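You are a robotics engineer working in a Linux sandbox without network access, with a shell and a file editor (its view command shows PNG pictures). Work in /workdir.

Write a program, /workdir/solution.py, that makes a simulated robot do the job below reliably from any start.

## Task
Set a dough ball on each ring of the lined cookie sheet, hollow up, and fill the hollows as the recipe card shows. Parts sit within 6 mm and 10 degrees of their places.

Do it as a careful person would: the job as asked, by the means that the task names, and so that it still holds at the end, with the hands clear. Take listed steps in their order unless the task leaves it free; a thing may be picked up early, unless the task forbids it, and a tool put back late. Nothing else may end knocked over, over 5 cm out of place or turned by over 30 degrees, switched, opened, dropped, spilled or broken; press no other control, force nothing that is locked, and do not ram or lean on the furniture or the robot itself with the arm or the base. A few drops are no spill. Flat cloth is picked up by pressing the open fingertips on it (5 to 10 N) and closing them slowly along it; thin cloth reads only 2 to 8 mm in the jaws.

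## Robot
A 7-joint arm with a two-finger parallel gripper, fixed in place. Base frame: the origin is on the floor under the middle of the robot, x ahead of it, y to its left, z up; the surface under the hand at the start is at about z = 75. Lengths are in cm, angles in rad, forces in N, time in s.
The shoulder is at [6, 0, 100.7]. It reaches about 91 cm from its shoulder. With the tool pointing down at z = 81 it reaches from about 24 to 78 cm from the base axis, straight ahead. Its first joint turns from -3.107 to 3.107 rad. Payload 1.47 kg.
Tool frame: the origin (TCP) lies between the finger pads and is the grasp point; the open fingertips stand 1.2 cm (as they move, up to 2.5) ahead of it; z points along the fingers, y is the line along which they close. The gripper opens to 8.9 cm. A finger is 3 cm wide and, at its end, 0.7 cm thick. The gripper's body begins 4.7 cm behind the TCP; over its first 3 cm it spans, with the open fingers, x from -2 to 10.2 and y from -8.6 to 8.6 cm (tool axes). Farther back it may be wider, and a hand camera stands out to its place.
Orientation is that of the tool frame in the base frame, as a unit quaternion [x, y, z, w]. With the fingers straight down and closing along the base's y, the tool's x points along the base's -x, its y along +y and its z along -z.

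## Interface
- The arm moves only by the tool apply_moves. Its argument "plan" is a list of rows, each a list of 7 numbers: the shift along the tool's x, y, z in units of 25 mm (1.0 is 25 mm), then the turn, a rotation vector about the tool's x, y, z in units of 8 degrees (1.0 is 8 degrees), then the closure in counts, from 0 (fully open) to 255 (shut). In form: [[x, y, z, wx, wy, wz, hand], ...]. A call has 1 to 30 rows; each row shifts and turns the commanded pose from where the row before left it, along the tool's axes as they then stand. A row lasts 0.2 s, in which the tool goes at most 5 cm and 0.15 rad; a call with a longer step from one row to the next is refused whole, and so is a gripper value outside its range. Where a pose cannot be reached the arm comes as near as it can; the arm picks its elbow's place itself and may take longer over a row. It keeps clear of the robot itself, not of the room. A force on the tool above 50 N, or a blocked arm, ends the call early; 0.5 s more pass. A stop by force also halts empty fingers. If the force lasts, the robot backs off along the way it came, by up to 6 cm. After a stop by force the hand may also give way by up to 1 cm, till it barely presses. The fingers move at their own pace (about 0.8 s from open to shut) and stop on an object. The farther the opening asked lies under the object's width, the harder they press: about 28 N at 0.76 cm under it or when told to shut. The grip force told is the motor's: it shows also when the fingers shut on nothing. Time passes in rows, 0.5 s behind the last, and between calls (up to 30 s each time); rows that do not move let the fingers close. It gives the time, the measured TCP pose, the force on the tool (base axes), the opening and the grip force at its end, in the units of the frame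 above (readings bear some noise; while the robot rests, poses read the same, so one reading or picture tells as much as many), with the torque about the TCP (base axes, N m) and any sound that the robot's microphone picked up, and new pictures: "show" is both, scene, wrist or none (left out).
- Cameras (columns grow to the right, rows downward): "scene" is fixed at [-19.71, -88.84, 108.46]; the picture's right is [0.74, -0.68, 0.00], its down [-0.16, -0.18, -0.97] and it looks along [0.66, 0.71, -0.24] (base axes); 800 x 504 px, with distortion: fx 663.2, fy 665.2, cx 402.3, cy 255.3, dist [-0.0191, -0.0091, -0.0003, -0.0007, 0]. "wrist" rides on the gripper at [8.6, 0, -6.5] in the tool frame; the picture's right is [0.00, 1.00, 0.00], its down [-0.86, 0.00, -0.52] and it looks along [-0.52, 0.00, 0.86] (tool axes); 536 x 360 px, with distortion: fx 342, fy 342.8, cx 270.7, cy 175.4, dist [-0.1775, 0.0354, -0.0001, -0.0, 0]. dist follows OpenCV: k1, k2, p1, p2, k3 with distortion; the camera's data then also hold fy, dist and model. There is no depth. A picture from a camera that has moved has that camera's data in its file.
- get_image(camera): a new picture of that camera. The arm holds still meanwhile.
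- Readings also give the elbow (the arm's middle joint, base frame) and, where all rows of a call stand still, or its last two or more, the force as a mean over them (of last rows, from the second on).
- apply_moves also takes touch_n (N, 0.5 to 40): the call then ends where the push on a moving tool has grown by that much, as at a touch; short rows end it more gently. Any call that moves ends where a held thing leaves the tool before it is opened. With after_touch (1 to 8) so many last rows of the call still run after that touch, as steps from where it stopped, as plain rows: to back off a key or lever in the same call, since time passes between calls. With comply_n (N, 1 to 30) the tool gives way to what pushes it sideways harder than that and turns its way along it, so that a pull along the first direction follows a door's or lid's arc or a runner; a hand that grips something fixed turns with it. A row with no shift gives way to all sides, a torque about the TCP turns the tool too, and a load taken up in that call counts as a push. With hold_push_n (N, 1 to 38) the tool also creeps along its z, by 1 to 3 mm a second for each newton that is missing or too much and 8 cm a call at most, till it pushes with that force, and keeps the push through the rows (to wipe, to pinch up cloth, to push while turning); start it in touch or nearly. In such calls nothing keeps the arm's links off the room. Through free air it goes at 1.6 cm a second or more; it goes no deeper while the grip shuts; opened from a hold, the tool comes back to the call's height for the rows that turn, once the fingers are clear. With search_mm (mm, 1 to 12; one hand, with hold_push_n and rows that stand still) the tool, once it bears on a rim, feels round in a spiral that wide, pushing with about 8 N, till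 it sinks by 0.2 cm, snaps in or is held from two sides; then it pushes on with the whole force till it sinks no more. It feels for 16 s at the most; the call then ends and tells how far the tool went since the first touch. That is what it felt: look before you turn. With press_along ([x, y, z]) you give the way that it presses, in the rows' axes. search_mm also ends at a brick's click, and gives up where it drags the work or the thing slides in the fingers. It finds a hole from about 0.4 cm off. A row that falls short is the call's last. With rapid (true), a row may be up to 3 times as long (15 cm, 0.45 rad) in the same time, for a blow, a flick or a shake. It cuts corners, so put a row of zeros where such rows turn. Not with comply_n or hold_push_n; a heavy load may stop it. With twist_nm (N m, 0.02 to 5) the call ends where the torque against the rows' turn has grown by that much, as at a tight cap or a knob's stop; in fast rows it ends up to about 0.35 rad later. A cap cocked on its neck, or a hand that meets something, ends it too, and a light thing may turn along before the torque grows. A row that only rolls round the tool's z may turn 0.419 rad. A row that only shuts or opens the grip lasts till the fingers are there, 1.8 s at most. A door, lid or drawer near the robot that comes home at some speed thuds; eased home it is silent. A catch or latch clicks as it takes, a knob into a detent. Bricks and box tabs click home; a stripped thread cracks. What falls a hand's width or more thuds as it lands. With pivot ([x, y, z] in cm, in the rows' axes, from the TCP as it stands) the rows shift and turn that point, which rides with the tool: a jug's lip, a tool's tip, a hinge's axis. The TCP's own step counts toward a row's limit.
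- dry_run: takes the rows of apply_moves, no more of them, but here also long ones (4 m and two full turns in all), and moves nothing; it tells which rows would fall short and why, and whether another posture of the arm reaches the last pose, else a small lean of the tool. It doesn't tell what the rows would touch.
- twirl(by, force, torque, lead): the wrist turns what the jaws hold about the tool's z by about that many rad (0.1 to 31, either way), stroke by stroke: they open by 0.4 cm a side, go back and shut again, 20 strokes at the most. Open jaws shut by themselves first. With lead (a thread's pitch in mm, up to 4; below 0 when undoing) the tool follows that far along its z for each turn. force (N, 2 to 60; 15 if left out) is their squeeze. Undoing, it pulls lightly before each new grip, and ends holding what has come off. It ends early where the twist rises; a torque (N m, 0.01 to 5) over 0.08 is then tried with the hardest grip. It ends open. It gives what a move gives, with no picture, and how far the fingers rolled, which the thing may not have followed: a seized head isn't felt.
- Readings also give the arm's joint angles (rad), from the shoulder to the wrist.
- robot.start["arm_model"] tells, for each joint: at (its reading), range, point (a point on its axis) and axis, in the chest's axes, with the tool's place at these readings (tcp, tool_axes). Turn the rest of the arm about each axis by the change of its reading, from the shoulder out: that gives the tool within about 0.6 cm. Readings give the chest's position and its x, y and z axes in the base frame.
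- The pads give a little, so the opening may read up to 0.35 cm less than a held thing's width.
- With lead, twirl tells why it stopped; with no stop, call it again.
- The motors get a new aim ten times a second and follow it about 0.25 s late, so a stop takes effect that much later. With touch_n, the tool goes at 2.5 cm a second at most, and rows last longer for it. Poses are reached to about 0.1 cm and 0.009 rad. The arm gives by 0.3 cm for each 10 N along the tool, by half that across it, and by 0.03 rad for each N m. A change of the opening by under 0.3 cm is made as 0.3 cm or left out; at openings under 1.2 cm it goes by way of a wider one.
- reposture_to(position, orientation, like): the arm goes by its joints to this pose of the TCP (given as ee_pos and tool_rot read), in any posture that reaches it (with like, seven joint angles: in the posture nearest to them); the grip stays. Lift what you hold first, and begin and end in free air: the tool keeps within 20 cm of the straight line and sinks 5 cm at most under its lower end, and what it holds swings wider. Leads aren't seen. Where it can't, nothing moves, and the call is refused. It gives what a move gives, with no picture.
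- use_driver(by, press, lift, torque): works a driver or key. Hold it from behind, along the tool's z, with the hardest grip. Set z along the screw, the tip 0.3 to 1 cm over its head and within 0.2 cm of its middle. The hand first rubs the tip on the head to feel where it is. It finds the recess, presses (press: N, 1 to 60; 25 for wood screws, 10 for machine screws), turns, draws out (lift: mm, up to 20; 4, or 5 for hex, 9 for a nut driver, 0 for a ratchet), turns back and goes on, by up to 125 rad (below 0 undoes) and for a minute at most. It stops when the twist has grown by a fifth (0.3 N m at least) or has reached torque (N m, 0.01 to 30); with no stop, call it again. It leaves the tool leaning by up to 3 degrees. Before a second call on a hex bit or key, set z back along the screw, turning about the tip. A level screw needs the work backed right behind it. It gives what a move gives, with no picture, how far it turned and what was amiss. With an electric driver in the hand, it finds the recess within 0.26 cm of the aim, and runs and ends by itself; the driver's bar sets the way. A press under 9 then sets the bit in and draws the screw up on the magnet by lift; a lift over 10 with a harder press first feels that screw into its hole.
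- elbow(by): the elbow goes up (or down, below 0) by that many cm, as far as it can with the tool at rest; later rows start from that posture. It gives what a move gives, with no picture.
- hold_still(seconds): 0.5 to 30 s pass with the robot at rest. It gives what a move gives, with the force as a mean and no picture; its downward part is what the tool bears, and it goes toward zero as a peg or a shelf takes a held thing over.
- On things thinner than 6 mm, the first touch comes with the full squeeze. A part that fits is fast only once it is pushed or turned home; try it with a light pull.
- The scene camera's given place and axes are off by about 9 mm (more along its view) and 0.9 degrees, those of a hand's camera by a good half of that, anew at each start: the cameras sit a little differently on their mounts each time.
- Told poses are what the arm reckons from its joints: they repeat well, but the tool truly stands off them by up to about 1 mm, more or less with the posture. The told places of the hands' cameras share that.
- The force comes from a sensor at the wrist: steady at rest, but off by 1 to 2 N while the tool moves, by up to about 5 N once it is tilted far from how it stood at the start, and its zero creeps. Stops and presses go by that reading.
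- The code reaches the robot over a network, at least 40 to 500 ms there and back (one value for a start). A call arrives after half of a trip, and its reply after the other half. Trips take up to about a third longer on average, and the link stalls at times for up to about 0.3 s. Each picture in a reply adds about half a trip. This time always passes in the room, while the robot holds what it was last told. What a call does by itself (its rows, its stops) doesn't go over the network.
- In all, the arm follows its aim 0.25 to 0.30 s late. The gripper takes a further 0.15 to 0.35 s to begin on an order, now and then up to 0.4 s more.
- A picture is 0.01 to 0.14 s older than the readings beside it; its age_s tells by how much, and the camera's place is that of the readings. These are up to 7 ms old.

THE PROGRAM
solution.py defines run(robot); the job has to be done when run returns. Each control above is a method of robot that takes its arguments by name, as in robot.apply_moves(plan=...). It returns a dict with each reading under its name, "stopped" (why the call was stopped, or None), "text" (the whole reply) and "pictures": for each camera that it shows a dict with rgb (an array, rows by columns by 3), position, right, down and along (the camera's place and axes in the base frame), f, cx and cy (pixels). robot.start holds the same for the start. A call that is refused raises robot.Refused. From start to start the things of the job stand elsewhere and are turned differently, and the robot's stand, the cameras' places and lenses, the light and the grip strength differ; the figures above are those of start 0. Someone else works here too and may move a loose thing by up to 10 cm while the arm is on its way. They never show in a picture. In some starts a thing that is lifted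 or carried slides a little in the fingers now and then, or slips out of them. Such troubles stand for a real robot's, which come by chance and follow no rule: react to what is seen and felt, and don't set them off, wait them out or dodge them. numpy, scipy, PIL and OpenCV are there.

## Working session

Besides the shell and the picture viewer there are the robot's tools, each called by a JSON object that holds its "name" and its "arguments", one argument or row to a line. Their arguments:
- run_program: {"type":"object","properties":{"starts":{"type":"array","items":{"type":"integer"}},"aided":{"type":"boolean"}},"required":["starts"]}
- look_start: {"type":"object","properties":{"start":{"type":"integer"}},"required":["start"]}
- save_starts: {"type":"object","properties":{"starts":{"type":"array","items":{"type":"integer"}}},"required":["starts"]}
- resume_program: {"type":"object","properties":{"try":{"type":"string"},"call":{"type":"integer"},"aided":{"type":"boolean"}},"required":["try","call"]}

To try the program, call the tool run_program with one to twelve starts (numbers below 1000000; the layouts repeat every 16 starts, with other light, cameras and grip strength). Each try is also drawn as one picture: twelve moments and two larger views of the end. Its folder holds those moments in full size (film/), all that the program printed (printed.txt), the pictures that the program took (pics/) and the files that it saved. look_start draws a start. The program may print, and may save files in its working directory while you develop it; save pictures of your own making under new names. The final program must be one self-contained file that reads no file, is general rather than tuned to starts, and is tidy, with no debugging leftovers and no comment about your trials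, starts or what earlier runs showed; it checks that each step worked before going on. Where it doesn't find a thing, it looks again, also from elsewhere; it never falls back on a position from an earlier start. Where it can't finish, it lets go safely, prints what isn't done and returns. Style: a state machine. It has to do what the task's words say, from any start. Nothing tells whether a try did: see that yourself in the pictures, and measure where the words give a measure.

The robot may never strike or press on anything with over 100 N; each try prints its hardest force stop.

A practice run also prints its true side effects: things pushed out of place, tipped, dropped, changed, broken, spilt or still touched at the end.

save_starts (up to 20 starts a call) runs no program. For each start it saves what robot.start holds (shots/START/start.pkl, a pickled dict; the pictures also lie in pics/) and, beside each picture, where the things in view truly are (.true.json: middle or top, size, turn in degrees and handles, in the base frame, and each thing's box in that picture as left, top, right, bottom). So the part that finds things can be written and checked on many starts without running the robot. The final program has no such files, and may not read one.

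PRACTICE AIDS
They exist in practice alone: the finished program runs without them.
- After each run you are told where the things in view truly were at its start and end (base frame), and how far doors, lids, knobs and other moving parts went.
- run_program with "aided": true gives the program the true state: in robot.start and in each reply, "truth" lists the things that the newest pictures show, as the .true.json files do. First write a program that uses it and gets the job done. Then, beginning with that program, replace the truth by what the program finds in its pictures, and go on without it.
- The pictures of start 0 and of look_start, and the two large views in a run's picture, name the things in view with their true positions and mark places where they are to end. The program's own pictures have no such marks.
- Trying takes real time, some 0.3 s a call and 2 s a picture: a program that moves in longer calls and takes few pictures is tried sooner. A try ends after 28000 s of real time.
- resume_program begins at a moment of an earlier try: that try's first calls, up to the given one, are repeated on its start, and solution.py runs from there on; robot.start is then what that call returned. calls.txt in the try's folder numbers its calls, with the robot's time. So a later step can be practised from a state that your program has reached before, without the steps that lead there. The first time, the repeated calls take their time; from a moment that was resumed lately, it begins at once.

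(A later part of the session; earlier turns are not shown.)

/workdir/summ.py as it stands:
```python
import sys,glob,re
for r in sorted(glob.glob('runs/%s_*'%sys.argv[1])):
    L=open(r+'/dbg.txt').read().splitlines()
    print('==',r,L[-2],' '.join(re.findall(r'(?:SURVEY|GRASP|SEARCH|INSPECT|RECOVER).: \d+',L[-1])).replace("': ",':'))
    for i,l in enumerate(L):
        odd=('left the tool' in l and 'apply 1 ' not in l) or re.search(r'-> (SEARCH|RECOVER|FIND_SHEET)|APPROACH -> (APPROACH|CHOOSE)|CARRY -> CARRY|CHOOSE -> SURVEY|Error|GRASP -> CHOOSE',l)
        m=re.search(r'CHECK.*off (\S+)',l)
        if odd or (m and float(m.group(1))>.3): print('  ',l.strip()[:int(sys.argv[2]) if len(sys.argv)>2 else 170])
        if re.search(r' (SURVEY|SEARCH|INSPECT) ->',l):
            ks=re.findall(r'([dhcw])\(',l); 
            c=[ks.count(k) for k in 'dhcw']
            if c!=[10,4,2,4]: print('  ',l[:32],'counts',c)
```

{"name": "run_program", "arguments": {
  "starts": [2,5,6,7,8,9,10,11],
  "aided": true
}}

```text
start 2: the program ran to its end; ended at 921 s after 470 calls; force stops 0; side effects: none; picture: runs/008_start2/film.png
truly, at the start (base frame, cm): lined cookie sheet middle [48.1, 20.5, 75.7], turned -45.0 degrees; thumbprint dough ball middle [9.0, 44.1, 77.2], turned -132.0 degrees; thumbprint dough ball middle [14.9, 39.6, 77.2], turned 2.0 degrees; thumbprint dough ball middle [19.8, 34.8, 77.2], turned 49.0 degrees; thumbprint dough ball middle [11.7, 53.8, 76.7], turned -62.0 degrees; thumbprint dough ball middle [21.3, 26.5, 76.7], turned 130.0 degrees; thumbprint dough ball middle [19.8, 44.5, 77.2], turned -170.0 degrees; thumbprint dough ball middle [36.0, 38.7, 77.2], turned 0.0 degrees; thumbprint dough ball middle [23.2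, 53.3, 77.2], turned -108.0 degrees; thumbprint dough ball middle [25.5, 38.5, 77.2], turned 57.0 degrees; thumbprint dough ball middle [30.6, 49.1, 76.9], turned -20.0 degrees; hazelnut middle [62.6, 4.3, 76.6], turned -122.0 degrees; candied cherry middle [75.7, -11.6, 75.8], turned 46.0 degrees; white chocolate drop middle [60.6, -4.7, 76.6], turned -45.0 degrees; white chocolate drop middle [76.3, -5.2, 76.6], turned 126.0 degrees; hazelnut middle [67.6, 1.8, 76.6], turned -117.0 degrees
truly, at the end (base frame, cm): lined cookie sheet middle [48.1, 20.5, 75.7], turned -45.0 degrees; thumbprint dough ball middle [47.3, 30.4, 76.6], turned 124.0 degrees; thumbprint dough ball middle [45.4, 23.2, 76.6], turned 1.0 degrees; thumbprint dough ball middle [50.7, 17.9, 76.6], turned 49.0 degrees; thumbprint dough ball middle [40.1, 28.5, 76.6], turned -61.0 degrees; thumbprint dough ball middle [57.8, 19.7, 76.6], turned 81.0 degrees; thumbprint dough ball middle [52.6, 25.1, 76.6], turned 62.0 degrees; thumbprint dough ball middle [55.9, 12.6, 76.6], turned 17.0 degrees; thumbprint dough ball middle [38.2, 21.2, 76.6], turned -138.0 degrees; thumbprint dough ball middle [48.8, 10.8, 76.6], turned 39.0 degrees; thumbprint dough ball middle [43.7, 16.0, 76.6], turned 159.0 degrees; hazelnut middle [50.6, 17.9, 78.0], turned -129.0 degrees; candied cherry middle [43.5, 15.9, 78.0], turned 45.0 degrees; white chocolate drop middle [55.9, 12.5, 78.0], turned -42.0 degrees; white chocolate drop middle [38.2, 21.3, 78.0], turned 126.0 degrees; hazelnut middle [48.7, 10.8, 78.0], turned -115.0 degrees

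start 5: the program ran to its end; ended at 1184 s after 629 calls; force stops 0; side effects: tp top1 broken; tp top8 broken; picture: runs/008_start5/film.png
truly, at the start (base frame, cm): lined cookie sheet middle [48.1, 27.6, 75.7], turned -45.0 degrees; thumbprint dough ball middle [33.0, 51.3, 77.2], turned 21.0 degrees; thumbprint dough ball middle [19.8, 41.8, 77.2], turned 49.0 degrees; thumbprint dough ball middle [18.6, 54.3, 77.2], turned 136.0 degrees; thumbprint dough ball middle [24.5, 33.2, 77.2], turned -24.0 degrees; thumbprint dough ball middle [25.9, 57.4, 77.2], turned 149.0 degrees; thumbprint dough ball middle [25.3, 48.2, 77.2], turned -13.0 degrees; thumbprint dough ball middle [20.4, 63.7, 77.2], turned 29.0 degrees; thumbprint dough ball middle [31.7, 43.4, 77.2], turned 41.0 degrees; thumbprint dough ball middle [12.7, 58.6, 77.2], turned 114.0 degrees; hazelnut middle [52.2, 5.1, 75.8], turned 23.0 degrees; candied cherry middle [73.8, 1.8, 76.6], turned -38.0 degrees; white chocolate drop middle [63.0, 7.6, 76.6], turned 87.0 degrees; white chocolate drop middle [78.5, 8.3, 75.8], turned 123.0 degrees; hazelnut middle [64.1, 13.8, 76.6], turned -171.0 degrees; candied cherry middle [56.5, 9.4, 75.8], turned 165.0 degrees
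truly, at the end (base frame, cm): lined cookie sheet middle [48.1, 27.6, 75.7], turned -45.0 degrees; thumbprint dough ball middle [48.8, 17.8, 76.6], turned 4.0 degrees; thumbprint dough ball middle [47.4, 37.3, 76.6], turned -109.0 degrees; thumbprint dough ball middle [52.6, 32.2, 76.6], turned 26.0 degrees; thumbprint dough ball middle [45.5, 30.2, 76.6], turned 135.0 degrees; thumbprint dough ball middle [55.9, 19.8, 76.6], turned -19.0 degrees; thumbprint dough ball middle [43.6, 23.0, 76.6], turned -148.0 degrees; thumbprint dough ball middle [50.8, 25.0, 76.6], turned -11.0 degrees; thumbprint dough ball middle [38.3, 28.3, 76.6], turned -3.0 degrees; thumbprint dough ball middle [57.9, 26.8, 76.6], turned -41.0 degrees; thumbprint dough ball middle [40.3, 35.4, 76.6], turned 114.0 degrees; hazelnut middle [47.4, 37.3, 78.0], turned -62.0 degrees; candied cherry middle [43.7, 22.8, 78.0], turned -42.0 degrees; white chocolate drop middle [55.9, 19.8, 78.0], turned 87.0 degrees; white chocolate drop middle [38.1, 28.2, 78.0], turned 152.0 degrees; hazelnut middle [48.8, 17.8, 78.0], turned -173.0 degrees

start 6: the program ran to its end; ended at 1051 s after 486 calls; force stops 0; side effects: tp top8 broken; picture: runs/008_start6/film.png
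truly, at the start (base frame, cm): lined cookie sheet middle [44.3, -25.0, 75.7], turned -90.0 degrees; thumbprint dough ball middle [29.2, 21.9, 76.9], turned -160.0 degrees; thumbprint dough ball middle [33.7, 12.0, 77.2], turned -41.0 degrees; thumbprint dough ball middle [33.9, 5.1, 77.2], turned 6.0 degrees; thumbprint dough ball middle [40.3, 19.1, 77.2], turned 53.0 degrees; thumbprint dough ball middle [33.5, -4.2, 77.2], turned -165.0 degrees; thumbprint dough ball middle [40.5, 12.2, 77.2], turned 147.0 degrees; thumbprint dough ball middle [40.8, 5.3, 77.2], turned -166.0 degrees; thumbprint dough ball middle [47.1, 19.2, 77.2], turned 100.0 degrees; thumbprint dough ball middle [47.4, -3.9, 77.2], turned 70.0 degrees; thumbprint dough ball middle [48.1, 3.2, 77.2], turned -70.0 degrees; hazelnut middle [33.8, -51.7, 76.6], turned 136.0 degrees; candied cherry middle [35.7, -66.1, 75.8], turned -152.0 degrees; white chocolate drop middle [48.3, -65.2, 75.8], turned -22.0 degrees; white chocolate drop middle [41.5, -61.4, 76.6], turned 13.0 degrees; hazelnut middle [47.8, -51.5, 75.7], turned -64.0 degrees
truly, at the end (base frame, cm): lined cookie sheet middle [44.3, -25.0, 75.7], turned -90.0 degrees; thumbprint dough ball middle [44.4, -13.8, 76.6], turned 9.0 degrees; thumbprint dough ball middle [44.4, -21.3, 76.6], turned -38.0 degrees; thumbprint dough ball middle [50.7, -25.1, 76.6], turned -123.0 degrees; thumbprint dough ball middle [50.8, -17.6, 76.6], turned 26.0 degrees; thumbprint dough ball middle [50.7, -32.4, 76.6], turned 165.0 degrees; thumbprint dough ball middle [38.0, -25.0, 76.6], turned 130.0 degrees; thumbprint dough ball middle [44.5, -28.7, 76.6], turned -166.0 degrees; thumbprint dough ball middle [38.0, -17.6, 76.6], turned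 79.0 degrees; thumbprint dough ball middle [44.3, -36.1, 76.6], turned 90.0 degrees; thumbprint dough ball middle [37.9, -32.4, 76.6], turned -11.0 degrees; hazelnut middle [44.4, -28.7, 78.0], turned 136.0 degrees; candied cherry middle [50.7, -25.0, 78.0], turned 165.0 degrees; white chocolate drop middle [50.8, -32.3, 78.0], turned -90.0 degrees; white chocolate drop middle [41.5, -61.4, 76.6], turned 13.0 degrees; candied cherry middle [37.7, -25.1, 78.0], turned 72.0 degrees
Held up in SEARCH: a pose was not reached
Held up in SEARCH: a pose was not reached
Held up in SEARCH: a pose was not reached
Held up in SEARCH: a pose was not reached
Held up in SEARCH: a pose was not reached
Held up in SEARCH: a pose was not reached
Held up in SEARCH: a pose was not reached
Held up in SEARCH: a pose was not reached
Held up in SEARCH: a pose was not reached
Not done: ring 4 lacks its white drop.

start 7: the program ran to its end; ended at 915 s after 484 calls; force stops 0; side effects: none; picture: runs/008_start7/film.png
truly, at the start (base frame, cm): lined cookie sheet middle [40.6, -25.4, 75.7], turned -94.0 degrees; thumbprint dough ball middle [30.8, 17.8, 77.2], turned -120.0 degrees; thumbprint dough ball middle [49.5, 19.4, 77.2], turned 167.0 degrees; thumbprint dough ball middle [32.7, 9.4, 77.2], turned -123.0 degrees; thumbprint dough ball middle [41.5, 21.9, 77.2], turned 91.0 degrees; thumbprint dough ball middle [30.8, 1.5, 77.2], turned 120.0 degrees; thumbprint dough ball middle [40.0, 4.7, 77.2], turned -90.0 degrees; thumbprint dough ball middle [50.7, -3.5, 76.8], turned -165.0 degrees; thumbprint dough ball middle [46.8, 11.5, 77.2], turned -123.0 degrees; thumbprint dough ball middle [39.5, -2.1, 77.2], turned -76.0 degrees; thumbprint dough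 ball middle [46.6, 4.6, 77.2], turned -29.0 degrees; hazelnut middle [31.9, -52.9, 76.6], turned -50.0 degrees; candied cherry middle [26.9, -45.8, 75.8], turned 80.0 degrees; white chocolate drop middle [51.4, -60.7, 75.8], turned -63.0 degrees; white chocolate drop middle [42.9, -47.9, 76.6], turned 15.0 degrees; hazelnut middle [42.6, -65.7, 75.8], turned 111.0 degrees
truly, at the end (base frame, cm): lined cookie sheet middle [40.6, -25.4, 75.7], turned -94.0 degrees; thumbprint dough ball middle [47.3, -18.5, 76.6], turned -156.0 degrees; thumbprint dough ball middle [34.7, -17.6, 76.6], turned 145.0 degrees; thumbprint dough ball middle [34.1, -25.0, 76.6], turned -144.0 degrees; thumbprint dough ball middle [41.4, -14.3, 76.6], turned 91.0 degrees; thumbprint dough ball middle [46.6, -33.1, 76.6], turned 115.0 degrees; thumbprint dough ball middle [40.5, -29.0, 76.6], turned -92.0 degrees; thumbprint dough ball middle [33.8, -32.4, 76.6], turned 147.0 degrees; thumbprint dough ball middle [40.9, -21.6, 76.6], turned -125.0 degrees; thumbprint dough ball middle [39.9, -36.5, 76.6], turned -54.0 degrees; thumbprint dough ball middle [47.0, -25.7, 76.6], turned -102.0 degrees; hazelnut middle [40.8, -21.6, 78.0], turned -46.0 degrees; candied cherry middle [46.9, -25.8, 78.0], turned 66.0 degrees; white chocolate drop middle [41.1, -14.2, 78.0], turned -60.0 degrees; white chocolate drop middle [34.7, -17.7, 78.0], turned 14.0 degrees; hazelnut middle [47.4, -18.3, 78.0], turned 70.0 degrees

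start 8: the program ran to its end; ended at 1062 s after 543 calls; force stops 0; side effects: none; picture: runs/008_start8/film.png
truly, at the start (base frame, cm): lined cookie sheet middle [55.1, 27.6, 75.7], turned -45.0 degrees; thumbprint dough ball middle [10.4, 52.1, 76.5], turned -12.0 degrees; thumbprint dough ball middle [22.0, 46.7, 77.2], turned 2.0 degrees; thumbprint dough ball middle [45.2, 49.0, 76.8], turned -99.0 degrees; thumbprint dough ball middle [22.0, 56.5, 77.2], turned 96.0 degrees; thumbprint dough ball middle [25.2, 37.6, 76.8], turned -121.0 degrees; thumbprint dough ball middle [34.3, 60.8, 76.6], turned -125.0 degrees; thumbprint dough ball middle [33.0, 36.1, 77.2], turned -142.0 degrees; thumbprint dough ball middle [36.6, 41.8, 77.2], turned -29.0 degrees; thumbprint dough ball middle [36.6, 51.6, 77.2], turned 18.0 degrees; hazelnut middle [59.6, 7.3, 75.7], turned 49.0 degrees; candied cherry middle [65.8, -5.4, 75.8], turned 174.0 degrees; white chocolate drop middle [82.0, -7.1, 75.8], turned 32.0 degrees; white chocolate drop middle [77.7, 12.1, 75.8], turned 80.0 degrees; hazelnut middle [69.3, -7.9, 75.7], turned 5.0 degrees; candied cherry middle [73.8, 2.5, 76.6], turned -29.0 degrees
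truly, at the end (base frame, cm): lined cookie sheet middle [55.1, 27.6, 75.7], turned -45.0 degrees; thumbprint dough ball middle [47.4, 35.4, 76.6], turned -28.0 degrees; thumbprint dough ball middle [50.7, 23.1, 76.6], turned 35.0 degrees; thumbprint dough ball middle [63.0, 19.6, 76.6], turned -71.0 degrees; thumbprint dough ball middle [54.4, 37.2, 76.6], turned -2.0 degrees; thumbprint dough ball middle [59.5, 31.9, 76.6], turned 45.0 degrees; thumbprint dough ball middle [52.5, 30.1, 76.6], turned -158.0 degrees; thumbprint dough ball middle [64.9, 26.9, 76.6], turned -175.0 degrees; thumbprint dough ball middle [45.5, 28.5, 76.6], turned 163.0 degrees; thumbprint dough ball middle [57.7, 24.9, 76.6], turned -25.0 degrees; thumbprint dough ball middle [55.8, 17.8, 76.6], turned 78.0 degrees; hazelnut middle [54.2, 37.5, 77.9], turned 17.0 degrees; candied cherry middle [50.7, 23.1, 78.0], turned 176.0 degrees; white chocolate drop middle [62.7, 19.8, 78.0], turned 30.0 degrees; white chocolate drop middle [45.4, 28.5, 78.0], turned 94.0 degrees; hazelnut middle [52.7, 30.0, 77.9], turned 17.0 degrees

start 9: the program ran to its end; ended at 1258 s after 626 calls; force stops 0; side effects: none; picture: runs/008_start9/film.png
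truly, at the start (base frame, cm): lined cookie sheet middle [43.5, -9.5, 75.7], turned -90.0 degrees; thumbprint dough ball middle [29.4, 36.0, 76.7], turned 78.0 degrees; thumbprint dough ball middle [30.2, 28.9, 76.9], turned 42.0 degrees; thumbprint dough ball middle [34.5, 17.4, 77.2], turned 166.0 degrees; thumbprint dough ball middle [39.9, 29.1, 77.2], turned -179.0 degrees; thumbprint dough ball middle [43.8, 37.3, 77.2], turned -147.0 degrees; thumbprint dough ball middle [48.2, 19.1, 77.2], turned -9.0 degrees; thumbprint dough ball middle [52.1, 27.4, 76.8], turned 103.0 degrees; thumbprint dough ball middle [52.1, 35.2, 76.8], turned 12.0 degrees; thumbprint dough ball middle [41.1, 14.7, 77.2], turned -74.0 degrees; thumbprint dough ball middle [47.9, 12.8, 77.2], turned -100.0 degrees; hazelnut middle [46.9, -37.6, 76.6], turned -88.0 degrees; candied cherry middle [30.3, -28.0, 75.8], turned 12.0 degrees; white chocolate drop middle [43.4, -27.9, 75.8], turned -162.0 degrees; white chocolate drop middle [36.5, -28.2, 75.8], turned -69.0 degrees; hazelnut middle [32.6, -50.8, 75.8], turned 34.0 degrees
truly, at the end (base frame, cm): lined cookie sheet middle [43.5, -9.5, 75.7], turned -90.0 degrees; thumbprint dough ball middle [49.9, -2.0, 76.6], turned -145.0 degrees; thumbprint dough ball middle [37.0, -9.5, 76.6], turned 167.0 degrees; thumbprint dough ball middle [37.1, -16.9, 76.6], turned -157.0 degrees; thumbprint dough ball middle [49.9, -9.5, 76.6], turned -115.0 degrees; thumbprint dough ball middle [37.2, -2.1, 76.6], turned -125.0 degrees; thumbprint dough ball middle [43.6, 1.8, 76.6], turned -13.0 degrees; thumbprint dough ball middle [43.5, -12.9, 76.6], turned 60.0 degrees; thumbprint dough ball middle [43.4, -5.7, 76.6], turned -19.0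 degrees; thumbprint dough ball middle [49.9, -17.0, 76.6], turned -167.0 degrees; thumbprint dough ball middle [43.5, -20.6, 76.6], turned -106.0 degrees; hazelnut middle [43.5, -13.1, 78.0], turned -90.0 degrees; candied cherry middle [50.0, -9.5, 78.0], turned -71.0 degrees; white chocolate drop middle [37.1, -2.2, 78.0], turned -167.0 degrees; white chocolate drop middle [43.5, -20.6, 78.0], turned -68.0 degrees; hazelnut middle [50.1, -2.0, 78.0], turned -7.0 degrees

start 10: the program ran to its end; ended at 814 s after 420 calls; force stops 0; side effects: none; picture: runs/008_start10/film.png
truly, at the start (base frame, cm): lined cookie sheet middle [51.7, 22.6, 75.7], turned -48.0 degrees; thumbprint dough ball middle [32.1, 51.7, 77.2], turned -50.0 degrees; thumbprint dough ball middle [38.1, 44.2, 77.2], turned 150.0 degrees; thumbprint dough ball middle [20.7, 39.7, 77.2], turned 45.0 degrees; thumbprint dough ball middle [14.5, 44.1, 77.2], turned -41.0 degrees; thumbprint dough ball middle [26.7, 31.4, 77.2], turned 119.0 degrees; thumbprint dough ball middle [9.4, 50.3, 77.2], turned -159.0 degrees; thumbprint dough ball middle [25.8, 44.2, 77.2], turned -127.0 degrees; thumbprint dough ball middle [19.1, 59.1, 77.2], turned 32.0 degrees; thumbprint dough ball middle [33.2, 38.9, 77.2], turned -10.0 degrees; thumbprint dough ball middle [23.1, 64.2, 76.8], turned -143.0 degrees; hazelnut middle [66.3, -7.0, 76.6], turned 80.0 degrees; candied cherry middle [75.4, -4.6, 76.6], turned 41.0 degrees; white chocolate drop middle [59.8, 3.4, 76.6], turned 98.0 degrees; white chocolate drop middle [69.2, -2.8, 76.6], turned 0.0 degrees; hazelnut middle [79.9, -0.1, 76.6], turned 121.0 degrees
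truly, at the end (base frame, cm): lined cookie sheet middle [51.7, 22.6, 75.7], turned -48.0 degrees; thumbprint dough ball middle [46.9, 18.4, 76.6], turned -71.0 degrees; thumbprint dough ball middle [51.8, 12.8, 76.6], turned 117.0 degrees; thumbprint dough ball middle [56.4, 26.9, 76.6], turned 17.0 degrees; thumbprint dough ball middle [49.3, 25.4, 76.6], turned -41.0 degrees; thumbprint dough ball middle [61.4, 21.5, 76.6], turned 106.0 degrees; thumbprint dough ball middle [44.0, 31.0, 76.6], turned 173.0 degrees; thumbprint dough ball middle [54.1, 19.9, 76.6], turned -128.0 degrees; thumbprint dough ball middle [42.0, 23.9, 76.6], turned -8.0 degrees; thumbprint dough ball middle [59.1, 14.3, 76.6], turned 0.0 degrees; thumbprint dough ball middle [51.4, 32.3, 76.6], turned -132.0 degrees; hazelnut middle [51.9, 12.8, 78.0], turned 79.0 degrees; candied cherry middle [46.9, 18.4, 78.0], turned 46.0 degrees; white chocolate drop middle [59.0, 14.3, 78.0], turned 97.0 degrees; white chocolate drop middle [61.4, 21.4, 78.0], turned 31.0 degrees; hazelnut middle [54.1, 19.9, 78.0], turned 118.0 degrees

start 11: the program ran to its end; ended at 1023 s after 433 calls; force stops 0; side effects: none; picture: runs/008_start11/film.png
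truly, at the start (base frame, cm): lined cookie sheet middle [48.1, 20.5, 75.7], turned -45.0 degrees; thumbprint dough ball middle [7.4, 45.3, 77.2], turned -43.0 degrees; thumbprint dough ball middle [12.5, 40.6, 77.2], turned 4.0 degrees; thumbprint dough ball middle [34.4, 39.6, 77.2], turned -111.0 degrees; thumbprint dough ball middle [12.2, 50.3, 77.2], turned 98.0 degrees; thumbprint dough ball middle [22.2, 27.4, 77.2], turned 178.0 degrees; thumbprint dough ball middle [18.8, 60.5, 76.6], turned -33.0 degrees; thumbprint dough ball middle [20.0, 38.8, 77.2], turned 134.0 degrees; thumbprint dough ball middle [21.2, 52.9, 77.2], turned 173.0 degrees; thumbprint dough ball middle [27.2, 36.1, 77.2], turned -27.0 degrees; thumbprint dough ball middle [29.3, 46.5, 77.2], turned 129.0 degrees; hazelnut middle [66.3, -16.7, 76.6], turned -9.0 degrees; candied cherry middle [56.8, -3.1, 76.6], turned 50.0 degrees; white chocolate drop middle [57.9, 4.2, 75.8], turned 164.0 degrees; white chocolate drop middle [64.9, 10.5, 75.8], turned 107.0 degrees; hazelnut middle [52.4, -1.5, 75.8], turned -151.0 degrees
truly, at the end (base frame, cm): lined cookie sheet middle [48.1, 20.5, 75.7], turned -45.0 degrees; thumbprint dough ball middle [38.3, 21.1, 76.6], turned -85.0 degrees; thumbprint dough ball middle [43.5, 16.0, 76.6], turned -33.0 degrees; thumbprint dough ball middle [56.0, 12.6, 76.6], turned -96.0 degrees; thumbprint dough ball middle [47.3, 30.2, 76.6], turned 60.0 degrees; thumbprint dough ball middle [48.8, 10.8, 76.6], turned 166.0 degrees; thumbprint dough ball middle [40.4, 28.4, 76.6], turned -66.0 degrees; thumbprint dough ball middle [52.6, 25.1, 76.6], turned 110.0 degrees; thumbprint dough ball middle [45.5, 23.1, 76.6], turned 172.0 degrees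; thumbprint dough ball middle [57.7, 19.9, 76.6], turned -102.0 degrees; thumbprint dough ball middle [50.8, 17.9, 76.6], turned 129.0 degrees; hazelnut middle [48.9, 10.8, 78.0], turned -2.0 degrees; candied cherry middle [52.6, 25.0, 78.0], turned 24.0 degrees; white chocolate drop middle [56.1, 12.7, 78.0], turned 167.0 degrees; white chocolate drop middle [40.3, 28.3, 78.0], turned 115.0 degrees; hazelnut middle [47.3, 30.4, 78.0], turned 163.0 degrees
```

```bash
cd /workdir && ls && python summ.py 008 200 | head -150
```

```text
build.sh
collect.py
dev.py
hooks.py
lib0.py
mont.py
pics
runs
shots
solution.py
src
start0
summ.py
t.py
t2.py
t3.py
v
== runs/008_start10 elbow (108.1, 361, [-0.267, 1.15, 0.323, 0.852, -0.325, 1.098, -2.33]) squeeze {'dough ball': 4.3, 'white drop': 5.2, 'hazelnut': 5.4, 'cherry': 4.7} SURVEY:1 GRASP:20 SEARCH:0 INSPECT:1 RECOVER:0
== runs/008_start11 elbow (111.0, 355, [-0.047, 1.049, -0.307, 1.023, 0.291, 1.11, 0.623]) squeeze {'dough ball': 4.0, 'white drop': 4.8, 'hazelnut': 17.4, 'cherry': 4.3} SURVEY:1 GRASP:21 SEARCH:1 INSPECT:1 RECOVER:0
   #52 t=126 SURVEY -> CHOOSE (9.0s counts [10, 5, 2, 4]
   #289 t=680 GRASP -> SEARCH (0.0s)
   #300 t=708 SEARCH -> CHOOSE (1.9 counts [10, 5, 2, 4]
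   #432 t=1016 INSPECT -> CHOOSE (5 counts [10, 5, 2, 4]
== runs/008_start2 elbow (110.0, 378, [-0.068, 1.075, -0.072, 0.977, 0.079, 0.932, 0.555]) squeeze {'dough ball': 12.5, 'white drop': 3.9, 'hazelnut': 7.1, 'cherry': 3.4} SURVEY:1 GRASP:23 SEARCH:3 INSPECT:1 RECOVER:0
   #194 apply 6 ee [ 8.79 44.04 79.28] F [0.3, -0.4, 0.0] gap 4.1 sq 1.2 stopped in row 1: the held thing left the tool; the commanded pose is
   #194 t=388 CARRY -> CARRY (0.0s)  | swing -5.74 lean 0.00 gap 5.7 offs [0.   0.   1.76] cost 0.03
   #195 apply 6 ee [ 8.77 44.02 82.28] F [0.3, -0.4, 0.1] gap 4.21 sq 0.0 stopped in row 6: the held thing left the tool; the commanded pose is
   #196 t=390 CARRY -> SEARCH (0.0s)  | swing -5.74 lean 0.00 gap 5.7 offs [0.   0.   1.76] cost 0.03
   #218 apply 6 ee [ 8.86 44.   79.39] F [0.6, -0.1, 0.1] gap 4.02 sq 6.3 stopped in row 1: the held thing left the tool; the commanded pose is
   #218 t=436 CARRY -> CARRY (0.0s)  | swing -5.74 lean 0.00 gap 5.7 offs [0.   0.   1.76] cost 0.08
   #219 apply 5 ee [ 8.84 44.04 82.27] F [0.6, -0.1, 0.1] gap 3.24 sq 0.0 stopped in row 5: the held thing left the tool; the commanded pose is
   #220 t=439 CARRY -> SEARCH (0.0s)  | swing -5.74 lean 0.00 gap 5.7 offs [0.   0.   1.76] cost 0.08
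   #239 apply 6 ee [ 8.72 43.81 79.39] F [0.6, -0.1, 0.1] gap 4.06 sq 0.9 stopped in row 1: the held thing left the tool; the commanded pose is
   #239 t=479 CARRY -> CARRY (0.0s)  | swing -5.74 lean 0.00 gap 5.7 offs [0.   0.   1.76] cost 0.08
   #240 apply 5 ee [ 8.69 43.76 82.32] F [1.0, -0.1, -0.2] gap 4.1 sq 0.0 stopped in row 5: the held thing left the tool; the commanded pose is
   #241 t=482 CARRY -> SEARCH (0.0s)  | swing -5.74 lean 0.00 gap 5.7 offs [0.   0.   1.76] cost 0.08
   #328 apply 7 ee [71.63 -6.36 79.18] F [1.1, -0.8, 0.0] gap 1.64 sq 2.1 stopped in row 2: the held thing left the tool; the commanded pose is
   #328 t=648 CARRY -> CARRY (0.1s)  | swing -5.10 lean 0.00 gap 3.1 offs [0.   0.   2.05] cost 4.88
== runs/008_start5 elbow (104.8, 536, [-2.52, -1.365, 1.953, 0.988, 1.244, 1.232, 2.344]) squeeze {'dough ball': 18.6, 'white drop': 5.0, 'hazelnut': 10.2, 'cherry': 11.7} SURVEY:1 GRASP:30 SEARCH:10 INSPECT:1 RECOVER:0
   #54 t=109 APPROACH -> SEARCH (0.1s) dough ball [31.78 43.38 77.2 ] uv [-22.72  -0.37] tilt 0 goal [11.1 -0. ] off 33.82  | swing -5.66 lean 0.00 gap 5.7 offs [0.   0.   1.76] cost 0.00
   #71 apply 6 ee [24.58 33.17 80.22] F [0.4, 0.5, 0.2] gap 3.95 sq 0.1 stopped in row 3: the held thing left the tool; the commanded pose is
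   #72 t=148 CARRY -> CARRY (0.0s)  | swing -4.06 lean 0.00 gap 5.7 offs [0.   0.   1.76] cost 0.00
   #75 t=152 CARRY -> SEARCH (0.0s)  | swing -4.06 lean 0.00 gap 5.7 offs [0.   0.   1.76] cost 0.00
   #122 apply 6 ee [32.98 51.2  79.79] F [0.2, 0.5, 0.2] gap 4.37 sq 1.3 stopped in row 2: the held thing left the tool; the commanded pose is
   #122 t=246 CARRY -> CARRY (0.0s)  | swing -5.50 lean 0.00 gap 5.7 offs [0.   0.   1.76] cost 0.01
   #133 t=262 CHECK -> CHOOSE (0.0s) dough ball [48.98 18.27 76.6 ] uv [ 7.19 -5.98] tilt 0 goal [ 7.4 -6.4] off 0.48 err [-0.02 -0.03  0.  ] tilt 0
   #184 apply 6 ee [25.94 57.52 80.57] F [0.1, 1.3, -0.3] gap 4.0 sq 0.1 stopped in row 3: the held thing left the tool; the commanded pose is
   #185 t=353 CARRY -> SEARCH (0.0s)  | swing -5.66 lean 0.00 gap 5.7 offs [0.   0.   1.76] cost 0.02
   #202 apply 6 ee [25.98 57.38 80.61] F [-0.2, 1.1, -0.1] gap 4.84 sq 0.1 stopped in row 4: the held thing left the tool; the commanded pose is
   #203 t=393 CARRY -> SEARCH (0.0s)  | swing -3.34 lean 0.00 gap 5.7 offs [0.   0.   1.76] cost 0.04
   #239 apply 6 ee [18.73 54.29 79.4 ] F [-0.3, 1.0, -0.3] gap 4.93 sq 0.2 stopped in row 1: the held thing left the tool; the commanded pose is
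   #240 t=466 CARRY -> SEARCH (0.0s)  | swing -3.42 lean 0.00 gap 5.7 offs [0.   0.   1.76] cost 0.00
   #257 apply 6 ee [18.69 54.32 80.71] F [-0.2, 1.1, 0.4] gap 4.0 sq 0.1 stopped in row 4: the held thing left the tool; the commanded pose is
   #258 t=502 CARRY -> SEARCH (0.0s)  | swing -3.98 lean 0.00 gap 5.7 offs [0.   0.   1.76] cost 0.00
   #307 apply 7 ee [ 7.24 48.35 79.56] F [-0.2, 1.7, -0.1] gap 3.95 sq 0.0 stopped in row 2: the held thing left the tool; the commanded pose is
   #308 t=601 CARRY -> CARRY (0.1s)  | swing -1.58 lean 0.16 gap 5.7 offs [0.   0.   1.76] cost 2.94
   #311 t=605 CARRY -> SEARCH (0.1s)  | swing -1.58 lean 0.16 gap 5.7 offs [0.   0.   1.76] cost 2.94
   #426 apply 7 ee [73.8   1.82 79.8 ] F [0.2, 1.6, 0.3] gap 2.41 sq 1.2 stopped in row 3: the held thing left the tool; the commanded pose is
   #426 t=816 CARRY -> CARRY (0.1s)  | swing -5.18 lean 0.00 gap 3.1 offs [0.   0.   2.05] cost 4.89
   #429 t=820 CARRY -> SEARCH (0.1s)  | swing -5.18 lean 0.00 gap 3.1 offs [0.   0.   2.05] cost 4.89
   #456 t=872 GRASP -> SEARCH (0.0s)
   #490 t=933 CHECK -> CHOOSE (0.1s) cherry [43.37 23.46 78.  ] uv [-0.45 -6.27] tilt 0 goal [ 0.  -6.4] off 0.46 err [-0.23  0.26 -0.  ] tilt 0
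   #568 t=1067 APPROACH -> SEARCH (0.1s) white drop [68.12  7.38 76.6 ] uv [28.43 -0.16] tilt 0 goal [-11.1   0. ] off 39.50  | swing -4.94 lean 0.00 gap 3.1 offs [0.   0.   2.05] cost 0.00
== runs/008_start6 elbow (106.5, 384, [1.649, -1.253, -2.313, 0.86, -0.841, 1.21, 0.723]) squeeze {'dough ball': 21.2, 'white drop': 28.1, 'hazelnut': 10.7, 'cherry': 21.6} SURVEY:1 GRASP:22 SEARCH:10 INSPECT:0 RECOVER:9
   #108 apply 6 ee [47.92  3.25 79.46] F [-0.2, 0.0, -0.4] gap 3.82 sq 9.6 stopped in row 2: the held thing left the tool; the commanded pose is
   #108 t=236 CARRY -> CARRY (0.0s)  | swing -5.10 lean 0.00 gap 5.7 offs [0.   0.   1.76] cost 0.00
   #109 apply 5 ee [47.91  3.23 80.23] F [0.0, -0.1, 0.2] gap 4.68 sq 1.4 stopped in row 2: the held thing left the tool; the commanded pose is
   #109 t=237 CARRY -> CARRY (0.0s)  | swing -5.10 lean 0.00 gap 5.7 offs [0.   0.   1.76] cost 0.00
   #112 t=242 CARRY -> SEARCH (0.0s)  | swing -5.10 lean 0.00 gap 5.7 offs [0.   0.   1.76] cost 0.00
   #253 t=563 CHECK -> CHOOSE (0.0s) dough ball [ 43.56 -13.62  76.6 ] uv [-11.24  -0.68] tilt 0 goal [-11.1  -0. ] off 0.69 err [-0.14  0.08  0.  ] tilt 0
   #312 apply 8 ee [ 48.15 -64.95  78.58] F [0.8, -0.2, 0.6] gap 1.55 sq 2.0 stopped in row 1: the held thing left the tool; the commanded pose is
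   #312 t=688 CARRY -> CARRY (0.1s)  | swing -4.77 lean 0.00 gap 3.1 offs [-0.7  0.   2.2] cost 4.75
   #345 apply 7 ee [ 42.08 -50.81  79.09] F [0.7, -0.5, 0.1] gap 1.73 sq 0.4 stopped in row 1: the held thing left the tool; the commanded pose is
   #346 t=758 CARRY -> CARRY (0.1s)  | swing -4.70 lean 0.00 gap 3.1 offs [0.   0.   2.05] cost 4.98
   #356 t=776 CHECK -> CHOOSE (0.1s) cherry [ 38.08 -24.35  78.  ] uv [-0.51 -6.14] tilt 0 goal [-0.  -6.4] off 0.55
   #452 t=974 APPROACH -> SEARCH (0.2s) white drop [ 41.47 -61.06  76.6 ] uv [36.2  -2.72] tilt 0 goal [-11.1   0. ] off 47.40 err [-0.03  0.34 -0.  ] tilt 0 | swing -4.94 lean 0.08 gap 3.1 offs [0.   0.
   #456 t=985 RECOVER -> SEARCH (0.0s)
   #460 t=994 RECOVER -> SEARCH (0.0s)
   #464 t=1003 RECOVER -> SEARCH (0.0s)
   #468 t=1012 RECOVER -> SEARCH (0.0s)
   #472 t=1020 RECOVER -> SEARCH (0.0s)
   #476 t=1029 RECOVER -> SEARCH (0.0s)
   #480 t=1037 RECOVER -> SEARCH (0.0s)
   #484 t=1046 RECOVER -> SEARCH (0.0s)
== runs/008_start7 elbow (107.4, 461, [-0.599, 1.203, -0.684, 0.935, 0.759, 0.965, 1.993]) squeeze {'dough ball': 3.5, 'white drop': 6.5, 'hazelnut': 4.3, 'cherry': 16.3} SURVEY:1 GRASP:23 SEARCH:2 INSPECT:1 RECOVER:0
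   #139 t=263 GRASP -> SEARCH (0.0s)
   #345 t=644 CHECK -> CHOOSE (0.1s) cherry [ 47.43 -25.84  78.  ] uv [0.09 6.82] tilt 0 goal [-0.   6.4] off 0.44 err [ 0.03  0.06 -0.  ] tilt 98
   #368 apply 8 ee [ 50.38 -52.59  78.5 ] F [0.1, 0.1, 0.0] gap 1.64 sq 0.0 stopped in row 2: the held thing left the tool; the commanded pose is
   #369 t=687 CARRY -> CARRY (0.1s)  | swing -5.65 lean 0.00 gap 3.1 offs [-0.7  0.   2.2] cost 4.91
   #370 apply 7 ee [ 50.42 -52.58  79.57] F [0.1, 0.1, -0.2] gap 1.29 sq 0.1 stopped in row 3: the held thing left the tool; the commanded pose is
   #371 t=689 CARRY -> SEARCH (0.1s)  | swing -5.65 lean 0.00 gap 3.1 offs [-0.7  0.   2.2] cost 4.91
== runs/008_start8 elbow (99.7, 493, [-1.307, -1.628, 1.431, 2.047, 1.564, 1.716, 1.925]) squeeze {'dough ball': 17.8, 'white drop': 8.9, 'hazelnut': 4.6, 'cherry': 7.5} SURVEY:1 GRASP:26 SEARCH:8 INSPECT:1 RECOVER:0
   #54 t=106 APPROACH -> SEARCH (0.0s) dough ball [36.68 41.82 77.2 ] uv [-23.18  -2.95] tilt 0 goal [11.1 -0. ] off 34.41  | swing -5.58 lean 0.00 gap 5.7 offs [0.   0.   1.76] cost 0.00
   #71 apply 7 ee [45.21 48.96 78.99] F [0.1, -0.3, 0.2] gap 4.05 sq 2.9 stopped in row 1: the held thing left the tool; the commanded pose is
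   #71 t=147 CARRY -> CARRY (0.1s)  | swing -4.86 lean 0.16 gap 5.7 offs [0.   0.   1.76] cost 2.72
   #104 apply 6 ee [36.69 51.56 81.77] F [0.3, -0.5, 0.3] gap 3.87 sq 0.1 stopped in row 6: the held thing left the tool; the commanded pose is
   #105 t=210 CARRY -> SEARCH (0.0s)  | swing -5.42 lean 0.00 gap 5.7 offs [0.   0.   1.76] cost 0.01
   #172 apply 6 ee [22.09 46.61 80.24] F [0.3, -0.1, 1.0] gap 4.68 sq 1.7 stopped in row 3: the held thing left the tool; the commanded pose is
   #172 t=345 CARRY -> CARRY (0.0s)  | swing -2.38 lean 0.00 gap 5.7 offs [0.   0.   1.76] cost 0.08
   #175 t=349 CARRY -> SEARCH (0.0s)  | swing -2.38 lean 0.00 gap 5.7 offs [0.   0.   1.76] cost 0.08
   #191 apply 6 ee [22.1  46.51 79.78] F [-0.1, 0.1, 0.5] gap 4.08 sq 2.0 stopped in row 2: the held thing left the tool; the commanded pose is
   #191 t=380 CARRY -> CARRY (0.0s)  | swing -3.26 lean 0.00 gap 5.7 offs [0.   0.   1.76] cost 0.03
   #194 t=384 CARRY -> SEARCH (0.0s)  | swing -3.26 lean 0.00 gap 5.7 offs [0.   0.   1.76] cost 0.03
   #213 apply 6 ee [22.09 46.41 80.5 ] F [0.2, -0.3, 0.8] gap 3.84 sq 0.1 stopped in row 3: the held thing left the tool; the commanded pose is
   #214 t=425 CARRY -> SEARCH (0.0s)  | swing -3.26 lean 0.00 gap 5.7 offs [0.   0.   1.76] cost 0.03
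   #264 apply 6 ee [21.97 56.42 80.46] F [0.3, 0.2, 0.6] gap 3.96 sq 0.0 stopped in row 3: the held thing left the tool; the commanded pose is
   #265 t=530 CARRY -> SEARCH (0.0s)  | swing -5.74 lean 0.00 gap 5.7 offs [0.   0.   1.76] cost 0.21
   #275 t=547 SEARCH -> CHOOSE (1.8 counts [10, 5, 2, 4]
   #304 apply 10 ee [45.73 28.48 78.46] F [-0.2, 0.2, 1.6] gap 4.05 sq 2.0 stopped in row 10: the held thing left the tool; the commanded pose is
   #316 apply 7 ee [10.33 51.98 81.33] F [0.1, -0.5, 0.8] gap 3.93 sq 0.2 stopped in row 6: the held thing left the tool; the commanded pose is
   #317 t=633 CARRY -> SEARCH (0.1s)  | swing -3.65 lean 0.19 gap 5.7 offs [0.   0.   2.06] cost 0.88
   #328 t=656 SEARCH -> CHOOSE (1.4 counts [10, 5, 2, 4]
   #452 t=877 APPROACH -> SEARCH (0.1s) hazelnut [69.28 -7.79 75.8 ] uv [ 34.93 -15.03] tilt 0 goal [-3.7 -0. ] off 41.40 err [-0.02  0.11  0.1 ] tilt 97 | swing -5.34 lean 0.00 gap 3.0 offs [-0.35  0.  
   #463 t=901 SEARCH -> CHOOSE (0.9 counts [10, 5, 2, 4]
   #542 t=1056 INSPECT -> CHOOSE (5 counts [10, 5, 2, 4]
== runs/008_start9 elbow (98.1, 618, [-1.475, 1.751, 2.098, 2.206, -1.166, 1.965, -0.944]) squeeze {'dough ball': 13.0, 'white drop': 19.5, 'hazelnut': 7.7, 'cherry': 12.2} SURVEY:1 GRASP:30 SEARCH:9 INSPECT:1 RECOVER:0
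   #62 apply 6 ee [47.9  12.87 80.87] F [-0.3, -0.1, -0.1] gap 3.69 sq 0.0 stopped in row 4: the held thing left the tool; the commanded pose is
   #63 t=129 CARRY -> SEARCH (0.0s)  | swing -4.78 lean 0.00 gap 5.7 offs [0.   0.   1.76] cost 0.01
   #99 apply 6 ee [41.03 14.88 80.25] F [-0.6, 0.3, 0.2] gap 3.93 sq 0.0 stopped in row 3: the held thing left the tool; the commanded pose is
   #100 t=206 CARRY -> CARRY (0.0s)  | swing -5.50 lean 0.00 gap 5.7 offs [0.   0.   1.76] cost 0.06
   #103 t=211 CARRY -> SEARCH (0.0s)  | swing -5.50 lean 0.00 gap 5.7 offs [0.   0.   1.76] cost 0.06
   #126 apply 10 ee [ 49.91 -16.92  79.36] F [-0.3, 0.2, -0.4] gap 3.84 sq 0.7 stopped in row 10: the held thing left the tool; the commanded pose is
   #138 apply 6 ee [34.53 17.48 82.37] F [-0.4, -0.1, -0.4] gap 3.87 sq 0.1 stopped in row 6: the held thing left the tool; the commanded pose is
   #139 t=286 CARRY -> SEARCH (0.0s)  | swing -5.34 lean 0.00 gap 5.7 offs [0.   0.   1.76] cost 0.02
   #172 apply 6 ee [48.27 19.14 79.64] F [-0.4, 0.3, -0.2] gap 4.77 sq 1.0 stopped in row 2: the held thing left the tool; the commanded pose is
   #172 t=358 CARRY -> CARRY (0.0s)  | swing -4.06 lean 0.00 gap 5.7 offs [0.   0.   1.76] cost 0.00
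   #174 apply 19 ee [45.7   1.52 82.29] F [-0.4, 0.2, -0.1] gap 3.87 sq 0.0 stopped in row 11: the held thing left the tool; the commanded pose is
   #175 t=363 CARRY -> SEARCH (0.0s)  | swing -4.06 lean 0.00 gap 5.7 offs [0.   0.   1.76] cost 0.00
   #249 apply 10 ee [36.97 -9.37 78.38] F [0.1, 0.2, 2.2] gap 3.87 sq 2.4 stopped in row 10: the held thing left the tool; the commanded pose is
   #253 t=527 CHECK -> CHOOSE (0.0s) dough ball [36.57 -8.69 76.6 ] uv [-0.77 -7.  ] tilt 0 goal [-0.  -6.4] off 0.97 err [0.07 0.01 0.  ] tilt 0
   #261 apply 7 ee [36.53 -8.73 79.93] F [-0.1, 0.5, 0.3] gap 3.81 sq 0.1 stopped in row 3: the held thing left the tool; the commanded pose is
   #262 t=542 CARRY -> SEARCH (0.0s)  | swing -2.62 lean 0.00 gap 5.7 offs [0.   0.   1.76] cost 0.00
   #301 apply 6 ee [52.12 35.3  82.29] F [0.1, 0.2, 0.1] gap 3.96 sq 0.1 stopped in row 6: the held thing left the tool; the commanded pose is
   #302 t=627 CARRY -> SEARCH (0.0s)  | swing -0.38 lean 0.00 gap 5.7 offs [0.   0.   1.76] cost 0.02
   #362 apply 6 ee [43.75 37.46 81.73] F [-0.6, 0.5, 0.0] gap 3.96 sq 0.5 stopped in row 6: the held thing left the tool; the commanded pose is
   #363 t=749 CARRY -> SEARCH (0.0s)  | swing -3.50 lean 0.00 gap 5.7 offs [0.   0.   1.76] cost 0.03
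   #431 apply 7 ee [ 36.46 -36.84  79.53] F [-0.3, 1.1, -0.1] gap 2.07 sq 1.9 stopped in row 2: the held thing left the tool; the commanded pose is
   #431 t=880 CARRY -> CARRY (0.1s)  | swing -5.18 lean 0.00 gap 3.1 offs [0.   0.   2.05] cost 4.92
   #434 t=884 CARRY -> SEARCH (0.1s)  | swing -5.18 lean 0.00 gap 3.1 offs [0.   0.   2.05] cost 4.92
   #506 apply 8 ee [ 30.4  -27.97  79.7 ] F [-0.2, 1.1, -0.2] gap 2.4 sq 0.8 stopped in row 4: the held thing left the tool; the commanded pose is
   #506 t=1018 CARRY -> CARRY (0.1s)  | swing -5.34 lean 0.00 gap 3.1 offs [0.   0.   2.05] cost 4.88
   #509 t=1022 CARRY -> SEARCH (0.1s)  | swing -5.34 lean 0.00 gap 3.1 offs [0.   0.   2.05] cost 4.88
```

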